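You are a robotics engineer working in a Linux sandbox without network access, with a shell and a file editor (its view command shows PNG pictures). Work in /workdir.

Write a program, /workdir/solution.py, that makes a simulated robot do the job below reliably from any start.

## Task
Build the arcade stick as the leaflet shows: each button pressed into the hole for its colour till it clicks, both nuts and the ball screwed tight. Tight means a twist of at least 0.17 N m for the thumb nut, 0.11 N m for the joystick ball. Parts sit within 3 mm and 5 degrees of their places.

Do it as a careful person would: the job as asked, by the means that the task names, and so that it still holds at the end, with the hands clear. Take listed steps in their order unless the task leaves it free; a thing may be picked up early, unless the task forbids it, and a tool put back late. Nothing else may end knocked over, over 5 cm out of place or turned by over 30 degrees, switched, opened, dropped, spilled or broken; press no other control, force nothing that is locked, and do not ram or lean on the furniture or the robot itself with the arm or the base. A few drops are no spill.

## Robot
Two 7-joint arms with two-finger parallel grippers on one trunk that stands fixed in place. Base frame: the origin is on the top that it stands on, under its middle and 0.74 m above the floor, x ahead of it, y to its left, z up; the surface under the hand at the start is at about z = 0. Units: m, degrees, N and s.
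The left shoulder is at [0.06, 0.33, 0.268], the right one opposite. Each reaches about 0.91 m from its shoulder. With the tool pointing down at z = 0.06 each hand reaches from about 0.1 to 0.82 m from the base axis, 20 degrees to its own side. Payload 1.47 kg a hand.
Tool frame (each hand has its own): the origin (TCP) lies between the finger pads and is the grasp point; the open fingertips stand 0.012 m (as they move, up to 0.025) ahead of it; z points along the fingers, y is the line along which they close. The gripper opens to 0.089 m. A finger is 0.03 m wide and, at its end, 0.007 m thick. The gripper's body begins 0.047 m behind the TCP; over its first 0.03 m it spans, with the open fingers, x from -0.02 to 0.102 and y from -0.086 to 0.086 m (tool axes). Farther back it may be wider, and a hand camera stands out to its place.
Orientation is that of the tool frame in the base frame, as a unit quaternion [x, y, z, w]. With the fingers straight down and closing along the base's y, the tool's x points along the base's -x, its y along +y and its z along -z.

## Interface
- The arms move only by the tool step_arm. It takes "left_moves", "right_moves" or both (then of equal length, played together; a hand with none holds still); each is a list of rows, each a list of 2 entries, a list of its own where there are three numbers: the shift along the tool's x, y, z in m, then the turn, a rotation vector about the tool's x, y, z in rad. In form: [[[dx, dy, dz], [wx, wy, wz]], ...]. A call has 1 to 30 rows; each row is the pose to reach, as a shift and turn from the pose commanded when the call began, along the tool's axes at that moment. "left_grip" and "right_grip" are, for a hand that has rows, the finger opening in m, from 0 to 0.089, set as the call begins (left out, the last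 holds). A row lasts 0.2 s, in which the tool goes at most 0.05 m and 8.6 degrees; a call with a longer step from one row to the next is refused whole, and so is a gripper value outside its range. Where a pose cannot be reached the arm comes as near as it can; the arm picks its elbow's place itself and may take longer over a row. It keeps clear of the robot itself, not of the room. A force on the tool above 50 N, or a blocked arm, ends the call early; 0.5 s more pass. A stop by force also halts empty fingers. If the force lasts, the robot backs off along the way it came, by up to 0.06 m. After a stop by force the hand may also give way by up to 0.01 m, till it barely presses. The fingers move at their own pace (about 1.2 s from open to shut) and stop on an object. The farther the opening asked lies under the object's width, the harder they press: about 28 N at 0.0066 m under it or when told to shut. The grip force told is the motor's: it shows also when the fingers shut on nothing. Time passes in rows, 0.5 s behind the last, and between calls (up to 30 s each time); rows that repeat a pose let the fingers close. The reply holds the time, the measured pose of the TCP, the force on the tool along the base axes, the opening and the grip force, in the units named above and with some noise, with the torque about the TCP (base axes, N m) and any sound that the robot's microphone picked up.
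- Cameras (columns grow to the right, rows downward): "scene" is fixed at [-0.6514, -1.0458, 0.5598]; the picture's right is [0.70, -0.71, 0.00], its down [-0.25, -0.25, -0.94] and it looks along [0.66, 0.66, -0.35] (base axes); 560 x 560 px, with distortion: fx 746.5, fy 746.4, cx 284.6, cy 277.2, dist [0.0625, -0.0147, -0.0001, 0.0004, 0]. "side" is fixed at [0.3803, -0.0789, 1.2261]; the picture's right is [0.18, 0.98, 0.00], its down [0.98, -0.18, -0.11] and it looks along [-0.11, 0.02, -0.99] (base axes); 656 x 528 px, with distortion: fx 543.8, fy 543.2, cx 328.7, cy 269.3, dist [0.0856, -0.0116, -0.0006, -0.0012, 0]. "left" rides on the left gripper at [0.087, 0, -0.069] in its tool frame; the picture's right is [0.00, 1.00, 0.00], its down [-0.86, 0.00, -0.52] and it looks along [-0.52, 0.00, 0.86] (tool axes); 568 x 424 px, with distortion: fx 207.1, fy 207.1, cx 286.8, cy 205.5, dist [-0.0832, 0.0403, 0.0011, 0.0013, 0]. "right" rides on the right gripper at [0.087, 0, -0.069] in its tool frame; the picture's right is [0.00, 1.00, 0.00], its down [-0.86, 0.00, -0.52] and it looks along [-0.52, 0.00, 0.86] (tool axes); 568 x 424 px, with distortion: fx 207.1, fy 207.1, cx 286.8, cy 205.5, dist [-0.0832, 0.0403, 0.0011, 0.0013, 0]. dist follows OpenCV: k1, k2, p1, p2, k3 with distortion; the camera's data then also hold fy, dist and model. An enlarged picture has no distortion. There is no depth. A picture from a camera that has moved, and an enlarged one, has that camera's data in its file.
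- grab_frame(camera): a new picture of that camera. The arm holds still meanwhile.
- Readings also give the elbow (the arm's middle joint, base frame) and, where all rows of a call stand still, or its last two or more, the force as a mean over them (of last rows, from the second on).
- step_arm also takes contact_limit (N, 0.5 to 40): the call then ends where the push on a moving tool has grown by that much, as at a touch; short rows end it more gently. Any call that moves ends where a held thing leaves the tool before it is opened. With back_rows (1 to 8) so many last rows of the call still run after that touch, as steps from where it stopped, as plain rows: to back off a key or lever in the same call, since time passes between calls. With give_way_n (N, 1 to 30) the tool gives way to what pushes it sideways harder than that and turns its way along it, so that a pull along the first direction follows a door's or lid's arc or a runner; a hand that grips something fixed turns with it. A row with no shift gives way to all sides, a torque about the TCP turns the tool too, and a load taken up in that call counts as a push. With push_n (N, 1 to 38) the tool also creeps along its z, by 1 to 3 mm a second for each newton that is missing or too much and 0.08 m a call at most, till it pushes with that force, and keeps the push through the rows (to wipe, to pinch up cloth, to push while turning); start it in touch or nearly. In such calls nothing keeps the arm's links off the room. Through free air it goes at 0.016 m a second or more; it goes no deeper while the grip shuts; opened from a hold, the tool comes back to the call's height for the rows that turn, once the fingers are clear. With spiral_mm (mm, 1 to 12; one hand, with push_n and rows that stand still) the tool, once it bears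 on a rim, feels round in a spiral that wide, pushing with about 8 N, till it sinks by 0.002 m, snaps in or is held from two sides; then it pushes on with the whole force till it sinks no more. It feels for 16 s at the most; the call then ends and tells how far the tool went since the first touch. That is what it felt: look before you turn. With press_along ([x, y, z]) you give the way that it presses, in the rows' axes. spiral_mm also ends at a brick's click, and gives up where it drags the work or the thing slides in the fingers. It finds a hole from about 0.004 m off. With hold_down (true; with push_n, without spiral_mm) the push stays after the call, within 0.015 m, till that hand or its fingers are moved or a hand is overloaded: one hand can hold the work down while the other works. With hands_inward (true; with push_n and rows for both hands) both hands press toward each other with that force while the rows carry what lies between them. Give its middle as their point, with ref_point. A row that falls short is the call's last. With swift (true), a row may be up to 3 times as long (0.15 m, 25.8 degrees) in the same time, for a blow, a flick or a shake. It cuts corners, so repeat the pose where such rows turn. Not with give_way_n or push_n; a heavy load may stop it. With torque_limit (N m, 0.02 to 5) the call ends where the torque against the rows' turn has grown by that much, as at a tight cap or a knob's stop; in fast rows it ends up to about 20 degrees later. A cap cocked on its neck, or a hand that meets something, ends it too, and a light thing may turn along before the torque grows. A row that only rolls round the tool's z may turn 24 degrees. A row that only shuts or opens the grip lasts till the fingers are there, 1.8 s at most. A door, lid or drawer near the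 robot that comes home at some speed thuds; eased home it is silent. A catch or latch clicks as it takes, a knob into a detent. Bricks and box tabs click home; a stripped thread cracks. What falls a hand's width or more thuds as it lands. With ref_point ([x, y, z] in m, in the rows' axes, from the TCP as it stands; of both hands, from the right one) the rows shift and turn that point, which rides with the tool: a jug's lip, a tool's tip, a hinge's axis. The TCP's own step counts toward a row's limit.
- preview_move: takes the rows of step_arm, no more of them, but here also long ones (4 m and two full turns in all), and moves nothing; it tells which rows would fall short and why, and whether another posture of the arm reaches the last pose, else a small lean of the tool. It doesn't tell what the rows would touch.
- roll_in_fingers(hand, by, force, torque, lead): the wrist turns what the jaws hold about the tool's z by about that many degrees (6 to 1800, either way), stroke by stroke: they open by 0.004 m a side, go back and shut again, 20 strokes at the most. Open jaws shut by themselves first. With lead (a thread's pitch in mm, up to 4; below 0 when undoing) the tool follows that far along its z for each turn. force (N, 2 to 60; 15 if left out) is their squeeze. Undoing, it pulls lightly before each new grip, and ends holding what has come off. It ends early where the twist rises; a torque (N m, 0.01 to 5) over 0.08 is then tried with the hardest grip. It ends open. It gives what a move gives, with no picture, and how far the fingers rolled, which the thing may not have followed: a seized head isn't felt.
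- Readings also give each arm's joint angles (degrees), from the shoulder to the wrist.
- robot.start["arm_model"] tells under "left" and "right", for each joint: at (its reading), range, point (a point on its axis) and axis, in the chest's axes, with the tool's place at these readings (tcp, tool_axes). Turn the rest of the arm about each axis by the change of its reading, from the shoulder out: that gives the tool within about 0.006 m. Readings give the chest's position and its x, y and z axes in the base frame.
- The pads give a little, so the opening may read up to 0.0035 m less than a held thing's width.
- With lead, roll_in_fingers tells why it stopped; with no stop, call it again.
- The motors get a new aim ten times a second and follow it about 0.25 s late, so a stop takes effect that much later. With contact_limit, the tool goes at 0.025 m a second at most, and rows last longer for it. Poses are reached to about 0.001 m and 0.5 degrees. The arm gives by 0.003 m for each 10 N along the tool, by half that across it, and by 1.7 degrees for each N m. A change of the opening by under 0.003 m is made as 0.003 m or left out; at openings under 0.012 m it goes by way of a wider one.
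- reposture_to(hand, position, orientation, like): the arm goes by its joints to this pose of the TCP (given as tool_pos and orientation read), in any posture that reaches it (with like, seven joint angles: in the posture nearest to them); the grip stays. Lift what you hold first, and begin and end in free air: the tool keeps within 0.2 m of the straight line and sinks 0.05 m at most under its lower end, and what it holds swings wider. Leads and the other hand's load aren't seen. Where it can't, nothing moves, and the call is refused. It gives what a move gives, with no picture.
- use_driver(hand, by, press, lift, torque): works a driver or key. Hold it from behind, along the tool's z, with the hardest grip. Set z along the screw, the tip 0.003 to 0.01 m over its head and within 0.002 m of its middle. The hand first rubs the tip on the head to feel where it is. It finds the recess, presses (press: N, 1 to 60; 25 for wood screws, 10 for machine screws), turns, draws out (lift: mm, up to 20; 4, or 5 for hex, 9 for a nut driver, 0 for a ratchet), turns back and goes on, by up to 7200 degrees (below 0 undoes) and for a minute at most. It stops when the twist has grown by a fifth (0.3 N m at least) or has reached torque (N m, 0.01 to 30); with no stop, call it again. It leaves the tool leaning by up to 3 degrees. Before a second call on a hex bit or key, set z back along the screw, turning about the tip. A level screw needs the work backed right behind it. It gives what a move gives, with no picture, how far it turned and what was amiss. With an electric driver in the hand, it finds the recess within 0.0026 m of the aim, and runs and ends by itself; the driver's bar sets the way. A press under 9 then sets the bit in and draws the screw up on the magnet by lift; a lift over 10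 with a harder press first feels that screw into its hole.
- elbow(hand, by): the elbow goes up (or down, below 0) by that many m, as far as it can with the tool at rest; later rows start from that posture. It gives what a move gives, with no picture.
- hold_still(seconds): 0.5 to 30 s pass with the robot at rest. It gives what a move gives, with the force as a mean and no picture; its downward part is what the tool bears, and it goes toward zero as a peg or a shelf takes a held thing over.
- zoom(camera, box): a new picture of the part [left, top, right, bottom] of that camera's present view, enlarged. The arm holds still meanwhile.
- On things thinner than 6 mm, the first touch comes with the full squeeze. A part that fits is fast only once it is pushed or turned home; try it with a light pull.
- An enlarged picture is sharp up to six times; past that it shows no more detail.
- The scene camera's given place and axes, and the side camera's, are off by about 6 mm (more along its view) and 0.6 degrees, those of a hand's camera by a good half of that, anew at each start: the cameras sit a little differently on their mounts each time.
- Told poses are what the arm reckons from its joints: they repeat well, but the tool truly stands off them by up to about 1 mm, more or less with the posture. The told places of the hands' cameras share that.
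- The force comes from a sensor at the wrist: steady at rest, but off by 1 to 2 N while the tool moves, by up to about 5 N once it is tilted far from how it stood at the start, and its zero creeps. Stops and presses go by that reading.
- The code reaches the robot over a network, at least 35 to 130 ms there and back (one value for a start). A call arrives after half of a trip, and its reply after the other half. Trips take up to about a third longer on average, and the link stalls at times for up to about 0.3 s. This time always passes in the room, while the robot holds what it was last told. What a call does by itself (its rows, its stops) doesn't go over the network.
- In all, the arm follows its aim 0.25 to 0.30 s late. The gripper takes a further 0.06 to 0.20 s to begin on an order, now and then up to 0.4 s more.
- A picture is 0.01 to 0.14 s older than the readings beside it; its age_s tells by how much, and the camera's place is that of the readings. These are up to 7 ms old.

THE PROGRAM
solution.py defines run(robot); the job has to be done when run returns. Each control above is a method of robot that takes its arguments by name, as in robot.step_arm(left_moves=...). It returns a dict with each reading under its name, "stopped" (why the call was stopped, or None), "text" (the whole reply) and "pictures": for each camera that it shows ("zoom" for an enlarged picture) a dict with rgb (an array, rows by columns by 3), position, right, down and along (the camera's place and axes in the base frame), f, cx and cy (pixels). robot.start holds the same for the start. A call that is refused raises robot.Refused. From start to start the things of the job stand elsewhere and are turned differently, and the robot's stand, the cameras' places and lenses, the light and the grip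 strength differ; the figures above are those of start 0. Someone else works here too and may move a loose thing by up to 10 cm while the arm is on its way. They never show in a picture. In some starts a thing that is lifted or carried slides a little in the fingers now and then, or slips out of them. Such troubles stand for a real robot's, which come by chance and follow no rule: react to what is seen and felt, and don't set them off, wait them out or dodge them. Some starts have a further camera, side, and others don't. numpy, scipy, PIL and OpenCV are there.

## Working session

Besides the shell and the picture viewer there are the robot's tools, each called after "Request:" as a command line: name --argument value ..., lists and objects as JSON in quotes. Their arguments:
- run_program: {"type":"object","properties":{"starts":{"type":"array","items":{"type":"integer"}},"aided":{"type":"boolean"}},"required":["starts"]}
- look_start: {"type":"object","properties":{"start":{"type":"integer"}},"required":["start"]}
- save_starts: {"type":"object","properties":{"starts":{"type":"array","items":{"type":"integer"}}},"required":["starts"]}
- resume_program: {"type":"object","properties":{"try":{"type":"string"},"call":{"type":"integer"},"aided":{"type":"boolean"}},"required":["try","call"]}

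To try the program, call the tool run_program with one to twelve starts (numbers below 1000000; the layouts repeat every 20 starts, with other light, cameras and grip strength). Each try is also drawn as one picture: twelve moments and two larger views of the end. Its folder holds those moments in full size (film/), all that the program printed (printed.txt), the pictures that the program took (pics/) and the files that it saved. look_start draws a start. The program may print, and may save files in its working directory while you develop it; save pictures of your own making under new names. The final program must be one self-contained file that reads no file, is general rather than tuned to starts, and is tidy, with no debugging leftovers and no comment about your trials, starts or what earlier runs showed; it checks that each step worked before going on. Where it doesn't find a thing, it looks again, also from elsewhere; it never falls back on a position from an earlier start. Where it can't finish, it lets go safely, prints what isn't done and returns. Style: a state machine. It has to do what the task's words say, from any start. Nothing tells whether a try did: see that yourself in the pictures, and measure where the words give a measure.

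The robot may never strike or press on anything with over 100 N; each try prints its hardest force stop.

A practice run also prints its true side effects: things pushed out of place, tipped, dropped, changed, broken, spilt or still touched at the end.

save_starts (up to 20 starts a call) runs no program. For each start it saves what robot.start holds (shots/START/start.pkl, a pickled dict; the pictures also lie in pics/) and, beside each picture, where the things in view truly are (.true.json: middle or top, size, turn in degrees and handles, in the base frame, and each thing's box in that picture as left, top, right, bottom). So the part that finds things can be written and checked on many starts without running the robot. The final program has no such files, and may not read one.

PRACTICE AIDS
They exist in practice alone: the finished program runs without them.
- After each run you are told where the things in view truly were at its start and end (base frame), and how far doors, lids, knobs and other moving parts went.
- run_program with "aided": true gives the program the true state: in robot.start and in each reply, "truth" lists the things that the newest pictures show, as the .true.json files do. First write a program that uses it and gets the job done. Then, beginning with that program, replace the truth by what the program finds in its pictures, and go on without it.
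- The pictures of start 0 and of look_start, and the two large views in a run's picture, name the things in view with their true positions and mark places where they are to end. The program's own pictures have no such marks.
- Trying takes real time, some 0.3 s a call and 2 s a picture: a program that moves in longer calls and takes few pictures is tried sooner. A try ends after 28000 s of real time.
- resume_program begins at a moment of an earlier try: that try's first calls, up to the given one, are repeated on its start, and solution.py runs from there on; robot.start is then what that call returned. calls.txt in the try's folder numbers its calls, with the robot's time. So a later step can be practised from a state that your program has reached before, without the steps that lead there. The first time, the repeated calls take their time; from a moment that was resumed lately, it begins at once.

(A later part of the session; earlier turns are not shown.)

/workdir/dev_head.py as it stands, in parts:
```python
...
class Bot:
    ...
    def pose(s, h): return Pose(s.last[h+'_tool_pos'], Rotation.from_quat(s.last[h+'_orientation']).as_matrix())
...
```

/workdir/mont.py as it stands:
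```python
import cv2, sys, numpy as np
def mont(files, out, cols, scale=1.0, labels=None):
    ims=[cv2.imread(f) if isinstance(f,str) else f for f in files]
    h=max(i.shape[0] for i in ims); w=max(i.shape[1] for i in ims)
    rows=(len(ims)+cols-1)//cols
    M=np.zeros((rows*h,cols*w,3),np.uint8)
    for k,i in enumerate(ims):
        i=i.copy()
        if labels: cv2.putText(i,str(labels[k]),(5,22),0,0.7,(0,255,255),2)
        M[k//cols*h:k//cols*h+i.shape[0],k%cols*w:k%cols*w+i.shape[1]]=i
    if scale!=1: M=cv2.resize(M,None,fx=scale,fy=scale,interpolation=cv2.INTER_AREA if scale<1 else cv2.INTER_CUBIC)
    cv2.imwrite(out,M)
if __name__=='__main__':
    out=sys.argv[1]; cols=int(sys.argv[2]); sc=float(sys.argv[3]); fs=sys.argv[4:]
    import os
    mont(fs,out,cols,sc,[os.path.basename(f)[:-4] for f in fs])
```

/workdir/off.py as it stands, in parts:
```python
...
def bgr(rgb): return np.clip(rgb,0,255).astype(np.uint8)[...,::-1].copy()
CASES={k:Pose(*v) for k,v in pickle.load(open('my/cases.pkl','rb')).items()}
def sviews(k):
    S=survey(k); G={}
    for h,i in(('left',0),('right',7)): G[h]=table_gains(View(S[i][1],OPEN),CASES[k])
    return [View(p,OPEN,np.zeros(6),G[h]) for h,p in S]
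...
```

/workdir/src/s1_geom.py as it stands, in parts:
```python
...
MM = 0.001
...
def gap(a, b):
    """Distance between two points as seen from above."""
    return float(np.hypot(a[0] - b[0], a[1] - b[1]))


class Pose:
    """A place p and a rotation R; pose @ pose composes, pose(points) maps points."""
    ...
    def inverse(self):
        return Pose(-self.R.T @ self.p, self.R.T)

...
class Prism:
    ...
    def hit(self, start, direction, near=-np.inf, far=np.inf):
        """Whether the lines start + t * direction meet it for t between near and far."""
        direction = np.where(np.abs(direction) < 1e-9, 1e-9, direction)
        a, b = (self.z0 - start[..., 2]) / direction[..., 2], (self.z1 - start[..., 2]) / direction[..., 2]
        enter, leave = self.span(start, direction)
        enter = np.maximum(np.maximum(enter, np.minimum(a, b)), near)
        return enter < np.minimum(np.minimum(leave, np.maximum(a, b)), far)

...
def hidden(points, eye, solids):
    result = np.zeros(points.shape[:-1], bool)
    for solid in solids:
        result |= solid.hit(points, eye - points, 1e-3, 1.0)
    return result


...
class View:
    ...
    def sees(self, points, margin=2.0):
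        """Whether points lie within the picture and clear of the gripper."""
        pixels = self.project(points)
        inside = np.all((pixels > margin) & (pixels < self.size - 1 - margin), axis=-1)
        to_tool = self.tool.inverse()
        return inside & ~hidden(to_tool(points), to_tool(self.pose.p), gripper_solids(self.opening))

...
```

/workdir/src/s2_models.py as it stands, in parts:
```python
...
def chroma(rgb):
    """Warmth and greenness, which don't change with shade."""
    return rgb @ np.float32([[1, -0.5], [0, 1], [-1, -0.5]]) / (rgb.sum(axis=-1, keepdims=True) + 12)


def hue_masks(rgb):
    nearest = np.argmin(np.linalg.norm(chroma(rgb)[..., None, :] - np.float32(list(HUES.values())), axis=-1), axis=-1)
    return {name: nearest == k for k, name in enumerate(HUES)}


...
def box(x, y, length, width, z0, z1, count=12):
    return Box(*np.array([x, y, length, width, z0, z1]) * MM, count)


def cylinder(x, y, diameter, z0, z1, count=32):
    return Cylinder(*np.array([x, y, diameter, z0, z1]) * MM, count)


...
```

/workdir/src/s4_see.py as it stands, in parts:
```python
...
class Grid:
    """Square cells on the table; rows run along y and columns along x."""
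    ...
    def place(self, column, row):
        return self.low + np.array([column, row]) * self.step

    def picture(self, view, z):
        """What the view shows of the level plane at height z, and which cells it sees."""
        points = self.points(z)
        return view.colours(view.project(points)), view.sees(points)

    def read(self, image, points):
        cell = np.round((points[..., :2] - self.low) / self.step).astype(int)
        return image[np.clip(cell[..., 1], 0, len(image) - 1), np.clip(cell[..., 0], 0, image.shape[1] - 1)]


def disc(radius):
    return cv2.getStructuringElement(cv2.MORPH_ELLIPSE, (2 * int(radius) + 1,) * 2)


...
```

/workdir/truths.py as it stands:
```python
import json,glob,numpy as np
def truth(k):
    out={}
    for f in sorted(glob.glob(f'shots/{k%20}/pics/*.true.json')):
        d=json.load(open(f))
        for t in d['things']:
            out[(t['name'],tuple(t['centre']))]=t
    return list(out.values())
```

View /workdir/my/a.png

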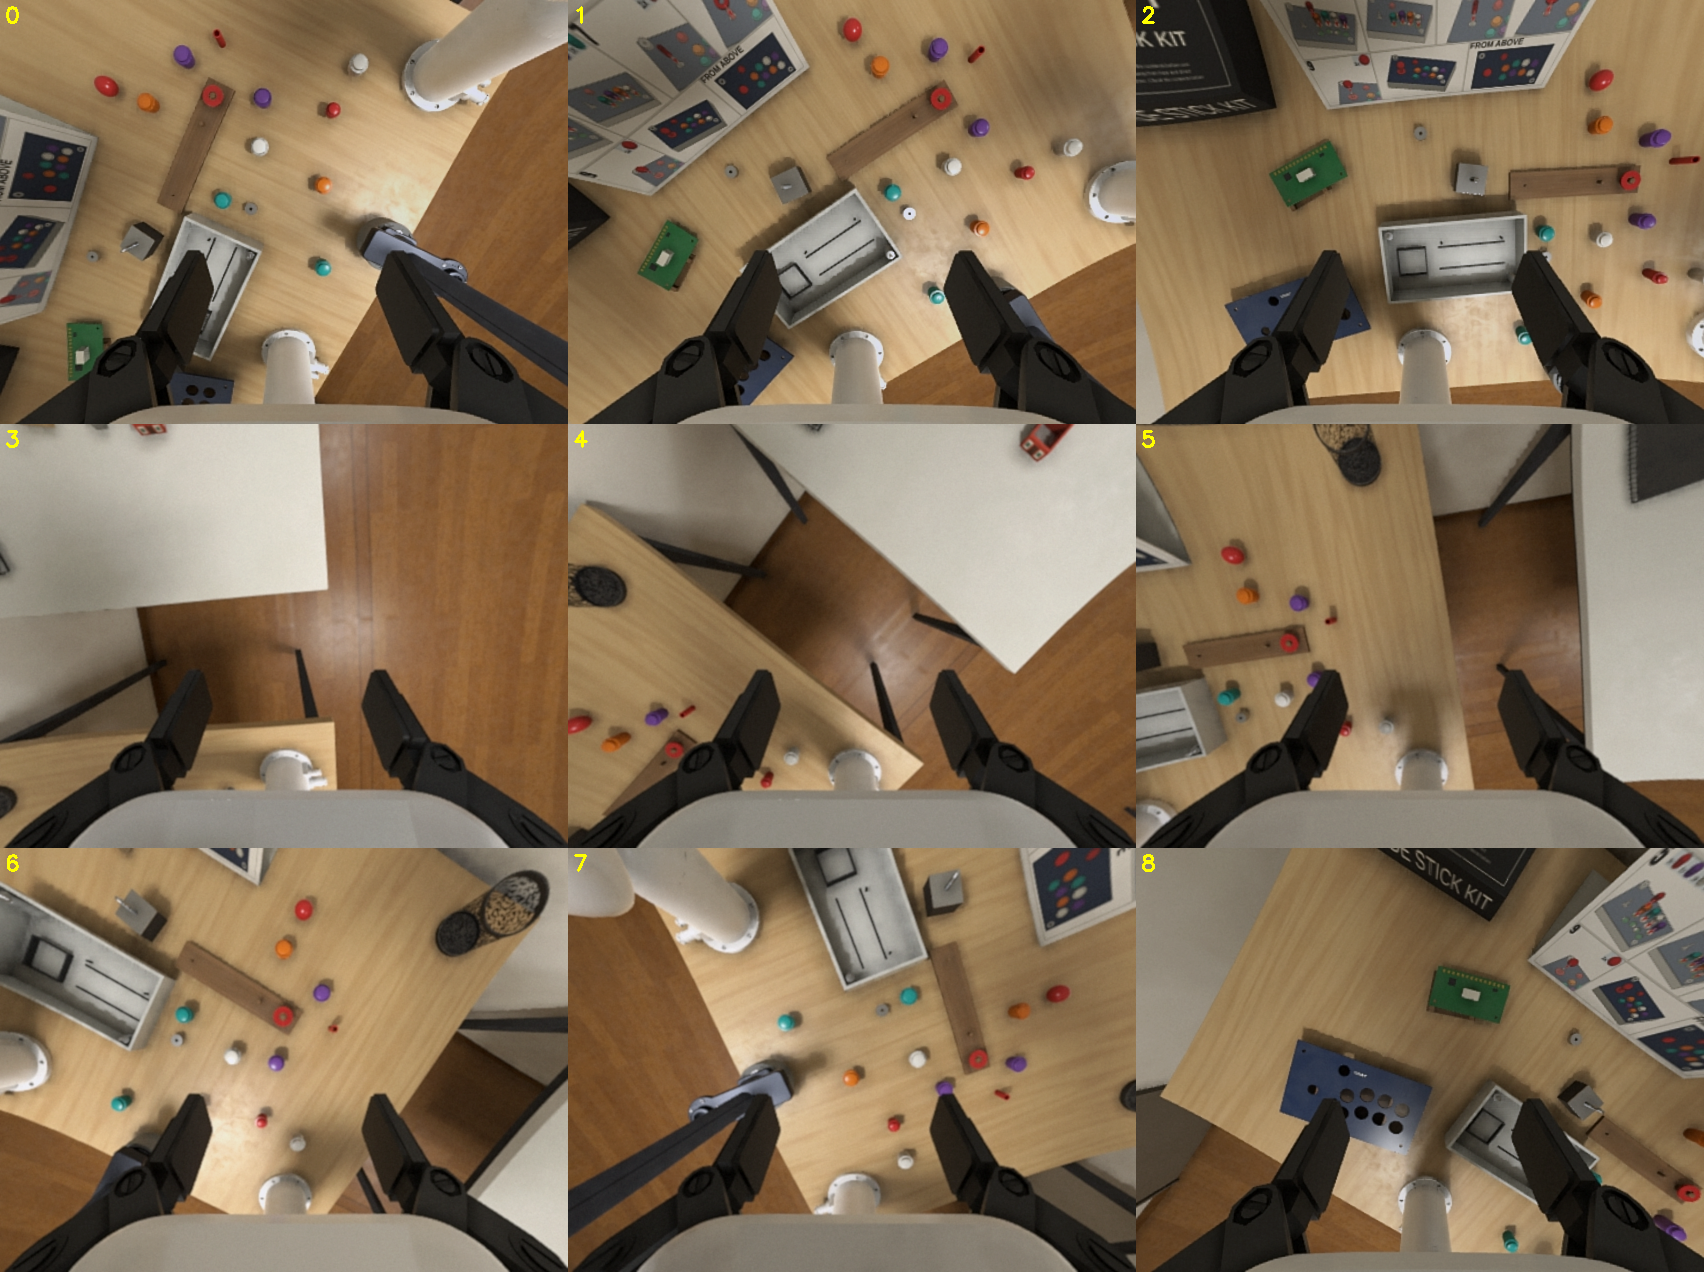

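```bash
cd /workdir; ls runs; grep -n "roll\|push_n" runs/019_start25/log.txt | cut -c1-330 | head -14; grep -B3 -A1 "roll" runs/021_start25/log.txt | cut -c1-330 | head -20; for d in runs/019* runs/020* runs/021*; do stat -c '%y %n' $d/* | sort | sed -n '1p;$p'; done
```

```text
002_start0
003_start0
004_start0
005_start0
006_start0
007_start1
008_start1
009_start24
009_start29
010_start21
010_start23
010_start25
010_start26
010_start31
010_start35
010_start37
010_start38
011_start25
012_start25
013_start25
014_start25
015_start25
016_start25
017_start25
018_start25
019_start25
020_start25
021_start25
5:#276 405s roll l {'by': 1800, 'torque': 0.25, 'lead': 1} p 310.6,22.5,79.6 q 26,1,25,143,-1,36,-150 F 0.2,-0.2,-0.2 T 0.04,0.05,-0.01 w 35.1/0 fingers rolled: 1050.0 strokes: 7
9:#278 472s roll l {'by': 1800, 'torque': 0.25, 'lead': 1} p 311.0,23.4,75.1 q 25,2,26,143,-2,35,-57 F 0.2,-0.6,-0.3 T 0.10,0.04,-0.01 w 35.1/0 fingers rolled: 862.0 strokes: 7 stopped: the twist at the wrist rose to the torque asked for
46:#306 500s step r {'push_n': 10} p 266.0,-161.3,80.7 q 38,-30,5,173,-6,31,48 F -2.8,0.2,0.9 T -0.03,0.15,0.00 w 24.4/28 
48:#307 501s step r {'push_n': 18} p 266.6,-160.6,79.9 q 38,-29,4,173,-6,31,47 F -7.4,-6.2,18.6 T -0.18,0.50,0.00 w 24.4/28 
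50:#308 502s step r {'push_n': 26} p 266.8,-160.5,79.7 q 38,-29,4,173,-6,31,47 F -10.1,-8.9,25.8 T -0.28,0.58,-0.06 w 24.4/28 
52:#309 503s step r {'push_n': 36} p 267.0,-160.5,79.4 q 38,-28,4,173,-6,31,47 F -12.7,-13.4,34.9 T -0.28,0.71,-0.08 w 24.4/28 
87:#335 530s step r {'push_n': 10} p 298.7,-65.6,81.3 q 46,-8,4,155,-9,29,58 F -2.2,0.3,-0.2 T -0.01,0.09,0.00 w 18.3/28 
89:#336 531s step r {'push_n': 18} p 299.1,-65.6,79.7 q 46,-8,4,155,-9,29,57 F -10.7,-7.1,19.5 T -0.10,0.38,-0.03 w 18.3/28 heard: snap
91:#337 532s step r {'push_n': 26} p 299.2,-65.5,79.7 q 46,-8,4,155,-9,29,57 F -12.7,-9.0,26.1 T -0.20,0.38,-0.04 w 18.3/28 
93:#338 533s step r {'push_n': 36} p 299.2,-65.5,79.7 q 45,-8,4,155,-9,29,57 F -15.1,-13.3,35.9 T -0.29,0.43,-0.03 w 18.3/28 
128:#364 559s step r {'push_n': 10} p 267.6,-123.6,82.1 q 43,-22,4,167,-6,31,53 F -1.9,0.3,-0.7 T 0.00,0.09,-0.01 w 24.4/28 
130:#365 560s step r {'push_n': 18} p 268.3,-123.2,79.6 q 43,-21,4,167,-6,30,52 F -9.4,-7.6,19.1 T -0.08,0.35,-0.03 w 24.4/28 
132:#366 561s step r {'push_n': 26} p 268.3,-123.2,79.5 q 43,-21,4,167,-6,30,52 F -10.9,-9.9,24.8 T -0.10,0.42,-0.04 w 24.4/27 
134:#367 562s step r {'push_n': 36} p 268.4,-123.2,79.5 q 43,-21,4,167,-6,30,52 F -13.0,-13.7,33.5 T -0.12,0.50,-0.07 w 24.4/28 
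#447 682s zoom right
>> ball [244.76 -16.    80.86] yaw 140.23 tilt 0.57 0.875
#448 683s step r  p 244.6,-16.1,113.7 q 36,-10,24,148,6,42,94 F 0.0,-0.4,-1.1 T 0.02,-0.01,-0.01 w 44.1/0 
#449 749s roll r {'by': 1800, 'torque': 0.17, 'lead': 1} p 244.7,-15.7,111.6 q 18,-12,43,148,13,42,149 F 0.1,0.1,-0.6 T -0.04,0.00,0.00 w 50.5/0 fingers rolled: 960.0 strokes: 6
#450 749s zoom right
>> ball [244.44 -15.5   77.95] yaw 80.67 tilt 0.23 0.7708333333333334
#451 785s roll r {'by': 1800, 'torque': 0.17, 'lead': 1} p 245.2,-15.7,111.7 q 23,-11,36,148,10,42,17 F 0.5,-0.1,-0.9 T -0.01,0.07,0.00 w 49.9/0 fingers rolled: 273.0 strokes: 4 stopped: the twist at the wrist rose to the torque asked for
#452 785s zoom right
1970-01-01 00:00:00.000000000 +0000 runs/019_start25/calls.txt
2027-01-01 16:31:23.691795571 +0000 runs/019_start25/film
1970-01-01 00:00:00.000000000 +0000 runs/020_start25/calls.txt
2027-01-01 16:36:36.447808762 +0000 runs/020_start25/film
1970-01-01 00:00:00.000000000 +0000 runs/021_start25/calls.txt
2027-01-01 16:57:17.835861122 +0000 runs/021_start25/film
```

```bash
cd /workdir; cat > t1.py <<'E'
exec(open('off.py').read())
def blobs(view, known):
    grid = Grid(view.pose.p - 0.45, view.pose.p + 0.45, 2 * MM)
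    rgb, seen = grid.picture(view, 15 * MM)
    points = grid.points(15 * MM)
    clear = seen.copy()
    for frame, solids in known:
        into = frame.inverse()
        clear &= ~hidden(into(points), into(view.pose.p), solids)
    masks = hue_masks(rgb)
    for hue in ('orange','teal','purple','red','grey'):
        mask = cv2.morphologyEx(np.uint8(masks[hue] & clear), cv2.MORPH_OPEN, disc(2))
        count, labels, stats, centres = cv2.connectedComponentsWithStats(mask)
        for k in range(1,count):
            area = stats[k,4]*4
            if not 100 < area < 9000: continue
            blob = np.uint8(labels==k)
            ring = (cv2.dilate(blob, disc(6))>cv2.dilate(blob, disc(2)))
            yield hue, grid.place(*centres[k]), area, masks['wood'][ring].mean(), seen[ring].mean()
import collections,time
for k in (21,23,24,25,26,29,31,35,37,38):
    V=sviews(k); T=truth(k); hit=collections.defaultdict(list); false=[]; t0=time.time()
    known=[(CASES[k],[box(0,0,290,170,0,50)]),(Pose(),[cylinder(60,330,150,0,270),cylinder(60,-330,150,0,270),box(0,0,110,90,0,50)])]
    for i,v in enumerate(V):
        for hue,p,area,wood,seen in blobs(v,known):
            if wood<.45 or seen<.95: continue
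            j=min(range(len(T)),key=lambda j:gap(T[j]['centre'],p))
            d=gap(T[j]['centre'],p)
            if d<.025: hit[j].append((hue,area,d,wood))
            else: false.append((i,hue,tuple(np.int32(p*1e3).tolist()),int(area)))
    print(k,round(time.time()-t0,1),'missed',[(t['name'],t['centre']) for j,t in enumerate(T) if len(hit[j])<2 and t['name'] not in('circuit board','button panel')])
    print('   ',*[f"{t['name'][:5]}:"+','.join(f'{h[0][0]}{h[1]}' for h in hit[j]) for j,t in enumerate(T) if 'arcade' not in t['name'] or 'white' in t['name']])
    print('    false',len(false),[f for f in false if f[1]!='red'][:8])
E
python3 t1.py
```

```text
21 3.1 missed []
    circu: joyst:g3416,g2732 butto: shaft:r356,r164,r292,r216,r236,r324 dust :r1232,r1260,r1328,r1212,r1316 thumb:g272,g444,g548,g340,g540,g360 thumb:g456,g528,g584,g1208,g404 white:g1096,g932,g940,g1168,g972,g1088 white:g1072,g892,g892,g1052,g1028,g128 start:r560,r572,r472,r412
    false 42 [(1, 'grey', (-36, -63), 280), (1, 'grey', (630, 528), 3020), (3, 'orange', (300, -709), 1924), (3, 'orange', (244, -692), 160), (3, 'orange', (138, -656), 384), (3, 'orange', (163, -658), 140), (3, 'orange', (-397, -586), 272), (3, 'orange', (-423, -537), 140)]
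23 2.8 missed []
    circu: joyst:g3252,g3540,g3428,g3544 butto: shaft:r340,r144,r148,r392,r328,r356 dust :r1248,r1296,r1340,r1264,r1364 thumb:g380,g532,g512,g364,g520,g396 thumb:g688,g832,g652 white:g1016,g1088 white:g940,g964,g748,g1028 start:r836,r616,r516,r860,r836,r772
    false 39 [(0, 'grey', (-13, -83), 8124), (3, 'orange', (304, -706), 1928), (3, 'orange', (-406, -526), 136), (3, 'grey', (-78, -678), 1176), (3, 'grey', (-86, -645), 760), (3, 'grey', (-36, -567), 1576), (3, 'grey', (457, -579), 508), (4, 'orange', (467, -782), 160)]
24 2.8 missed []
    circu: joyst:g3524,g3324,g3480,g3188,g3292 butto: shaft:r360,r388,r352,r172,r152,r360 dust :r1252,r1324,r1296,r1348,r1200,r1304 thumb:g452,g708,g128,g528,g400 thumb:g420,g348,g416,g428 white:g964,g1032,g1108,g1036,g1004 white:g1012,g1108,g968 start:r512,r656,r344,r608
    false 41 [(1, 'grey', (-44, -64), 216), (2, 'grey', (636, 593), 284), (3, 'orange', (-420, -865), 172), (3, 'orange', (324, -685), 1920), (3, 'orange', (-421, -583), 152), (3, 'orange', (-405, -519), 172), (3, 'orange', (-414, -478), 160), (3, 'orange', (-417, -450), 144)]
25 2.9 missed [('purple arcade button', [0.234, -0.59, 0.015]), ('white arcade button', [-0.009, -0.427, 0.015])]
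    circu: joyst:g3396,g3276,g3488,g1732,g3372,g3404 butto: shaft:r360,r188 dust :r1312,r1176 thumb:g372,g680 thumb:g444,g396,g432,g420,g408,g456 white:g912,g984,g1028,g996 white: start:r608,r528,r612,r788,r472,r680
    false 55 [(0, 'grey', (-75, -215), 156), (0, 'grey', (660, 343), 5748), (0, 'grey', (602, 313), 240), (0, 'grey', (582, 341), 112), (0, 'grey', (601, 346), 256), (1, 'orange', (198, -349), 504), (1, 'grey', (109, -267), 592), (1, 'grey', (33, -100), 144)]
26 2.9 missed [('shaft sleeve', [0.228, 0.007, 0.015])]
    circu: joyst:g3472,g3228,g3444,g3156,g3472 butto: shaft:r176 dust :r1284,r1348,r1288,r1388 thumb:g688,g648,g556 thumb:g384,g436,g408,g356,g428,g428 white:g1076,g1040 white:g1168,g1004,g992,g1112,g1160 start:r480,r592,r332,r636
    false 47 [(0, 'grey', (-23, -83), 8804), (1, 'grey', (605, 530), 1248), (2, 'grey', (697, 547), 188), (3, 'orange', (-419, -888), 196), (3, 'orange', (-421, -860), 108), (3, 'orange', (210, -745), 188), (3, 'orange', (-404, -580), 236), (3, 'orange', (-412, -521), 448)]
29 2.7 missed [('thumb nut', [0.351, -0.427, 0.007]), ('orange arcade button', [0.143, -0.425, 0.015]), ('purple arcade button', [0.229, -0.437, 0.015]), ('teal arcade button', [0.033, -0.436, 0.015])]
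    circu: joyst:g3520,g3340,g3204,g3340,g3744 butto: shaft:r408,r120,r312 dust :r1284,r1252,r1276 thumb:g660 thumb:g448,g592 white:g1140,g1220 white:g1304,g996,g1032 start:r696,r976,r584,r592,r820
    false 33 [(0, 'grey', (-33, -306), 276), (0, 'grey', (6, -51), 788), (2, 'orange', (533, 471), 3604), (2, 'grey', (278, -98), 644), (2, 'grey', (348, -98), 612), (3, 'orange', (161, -1036), 164), (3, 'orange', (232, -975), 268), (3, 'orange', (200, -974), 256)]
31 2.9 missed [('shaft sleeve', [0.275, -0.375, 0.015]), ('thumb nut', [0.154, -0.449, 0.007]), ('teal arcade button', [0.221, -0.426, 0.015]), ('teal arcade button', [0.024, -0.625, 0.015]), ('white arcade button', [0.072, -0.487, 0.015])]
    circu: joyst:g3444,g3368,g3140,g3208,g3500 butto: shaft:r280 dust :r1300,r1336,r1292,r1376 thumb:g588 thumb:g388,g756 white:g1288,g1008,g1068 white:g1176 start:r636,r580,r816
    false 21 [(0, 'grey', (-49, -327), 144), (0, 'grey', (-91, -322), 332), (0, 'grey', (77, -175), 120), (0, 'grey', (-10, -50), 528), (0, 'grey', (594, 224), 104), (0, 'grey', (591, 278), 104), (0, 'grey', (583, 346), 704), (1, 'grey', (-30, -63), 492)]
35 3.1 missed []
    circu: joyst:g4096,g3276,g3452,g3816,g3960,g4080 butto: shaft:r336,r348,r196,r144,r384 dust :r1228,r1280,r1288,r1292,r1208,r1288 thumb:g468,g496,g472,g428,g496 thumb:g436,g428,g388,g388,g420,g460 white:g1076,g1260,g1064,g1028 white:g992,g1140,g1052,g968 start:r764,r624,r736,r852,r636,r740
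    false 27 [(0, 'grey', (28, -71), 6168), (0, 'grey', (-29, -107), 980), (3, 'orange', (317, -678), 1944), (3, 'orange', (155, -624), 348), (3, 'grey', (-79, -693), 224), (3, 'grey', (-122, -660), 712), (3, 'grey', (-69, -658), 1368), (3, 'grey', (-78, -623), 284)]
37 3.1 missed []
    circu: joyst:g3636,g3848 butto: shaft:r200,r108 dust :r1264,r1312,r1344,r1368,r1312,r1348 thumb:g640,g540 thumb:g540,g600,g488 white:g940,g920,g1060,g1072 white:g1324,g1148,g1280,g1100,g1268 start:r712,r540,r596,r652,r688
    false 45 [(1, 'grey', (-35, -66), 492), (2, 'grey', (632, 575), 216), (2, 'grey', (618, 724), 212), (3, 'orange', (329, -824), 456), (3, 'orange', (329, -723), 2156), (3, 'orange', (-417, -513), 180), (3, 'orange', (-421, -487), 120), (3, 'orange', (-415, -447), 120)]
38 3.0 missed []
    circu: joyst:g3956,g3388,g3620,g3372,g3348,g104 butto: shaft:r460,r384,r260,r432 dust :r1324,r1372,r1268,r1268,r1288 thumb:g388,g536,g628 thumb:g400,g520,g560,g408,g532,g384 white:g1104,g1148 white:g1024,g1056,g1076 start:r868,r628,r592,r784,r816,r868
    false 36 [(1, 'grey', (-32, -103), 272), (1, 'grey', (-33, -68), 500), (1, 'grey', (58, -67), 168), (1, 'grey', (85, -68), 156), (1, 'grey', (119, -39), 2796), (1, 'grey', (61, -30), 216), (3, 'orange', (321, -721), 2008), (3, 'orange', (-420, -511), 136)]
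```

```bash
cd /workdir; cat > t1.py <<'E'
exec(open('off.py').read())
# colour statistics of table / strip / floor / glare
import collections
for k in (21,24,25,29,31,38):
    V=sviews(k); T=truth(k); w=[t for t in T if 'washer' in t['name']][0]
    v=min(V,key=lambda v:gap(v.pose.p,w['centre'])+9*(not v.sees(np.array(w['centre']))))
    g=Grid(np.array(w['centre'])-.25,np.array(w['centre'])+.25,2*MM); rgb,seen=g.picture(v,.008); c=chroma(rgb)
    m=seen&(c[...,0]>.1)&(c[...,0]<.5)&(np.abs(c[...,1])<.06)
    data=np.float32(np.column_stack([c[m]*10,np.log(rgb[m].mean(-1))]))
    _,lab,cen=cv2.kmeans(data,5,None,(3,30,.01),3,cv2.KMEANS_PP_CENTERS)
    print(k,*[f'({a/10:.3f},{b/10:.3f},{np.exp(l):.0f})x{(lab==i).sum()}' for i,(a,b,l) in enumerate(cen)])
ims=[]
for k in (21,24,25,29):
    V=sviews(k); v=V[6]; c=chroma(cv2.GaussianBlur(v.rgb,(0,0),1))
    ims+=[bgr(v.rgb),cv2.applyColorMap(np.uint8(np.clip(c[...,0]/.4,0,1)*255),cv2.COLORMAP_JET),cv2.applyColorMap(np.uint8(np.clip(c[...,1]/.1+.5,0,1)*255),cv2.COLORMAP_JET)]
mont(ims,'my/a.png',3,.8)
E
python3 t1.py
```

```text
21 (0.167,0.013,125)x16819 (0.417,-0.036,89)x427 (0.126,0.007,144)x5996 (0.185,0.014,114)x20885 (0.197,0.000,81)x7226
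24 (0.158,0.012,151)x13758 (0.432,-0.030,112)x241 (0.123,0.006,171)x6264 (0.178,0.014,141)x29941 (0.194,0.001,93)x6598
25 (0.166,0.020,154)x25825 (0.187,0.008,82)x5607 (0.134,0.017,174)x11253 (0.170,0.014,110)x9592 (0.327,-0.039,90)x304
29 (0.427,-0.037,100)x289 (0.169,0.015,159)x25139 (0.202,-0.002,93)x5174 (0.181,0.013,127)x12068 (0.144,0.011,178)x12233
31 (0.182,0.013,124)x14576 (0.426,-0.034,97)x439 (0.142,0.010,170)x10095 (0.207,-0.004,93)x4196 (0.170,0.014,152)x24295
38 (0.163,0.014,121)x16188 (0.192,-0.000,71)x5214 (0.414,-0.030,91)x402 (0.127,0.008,136)x4834 (0.180,0.015,105)x26658
```

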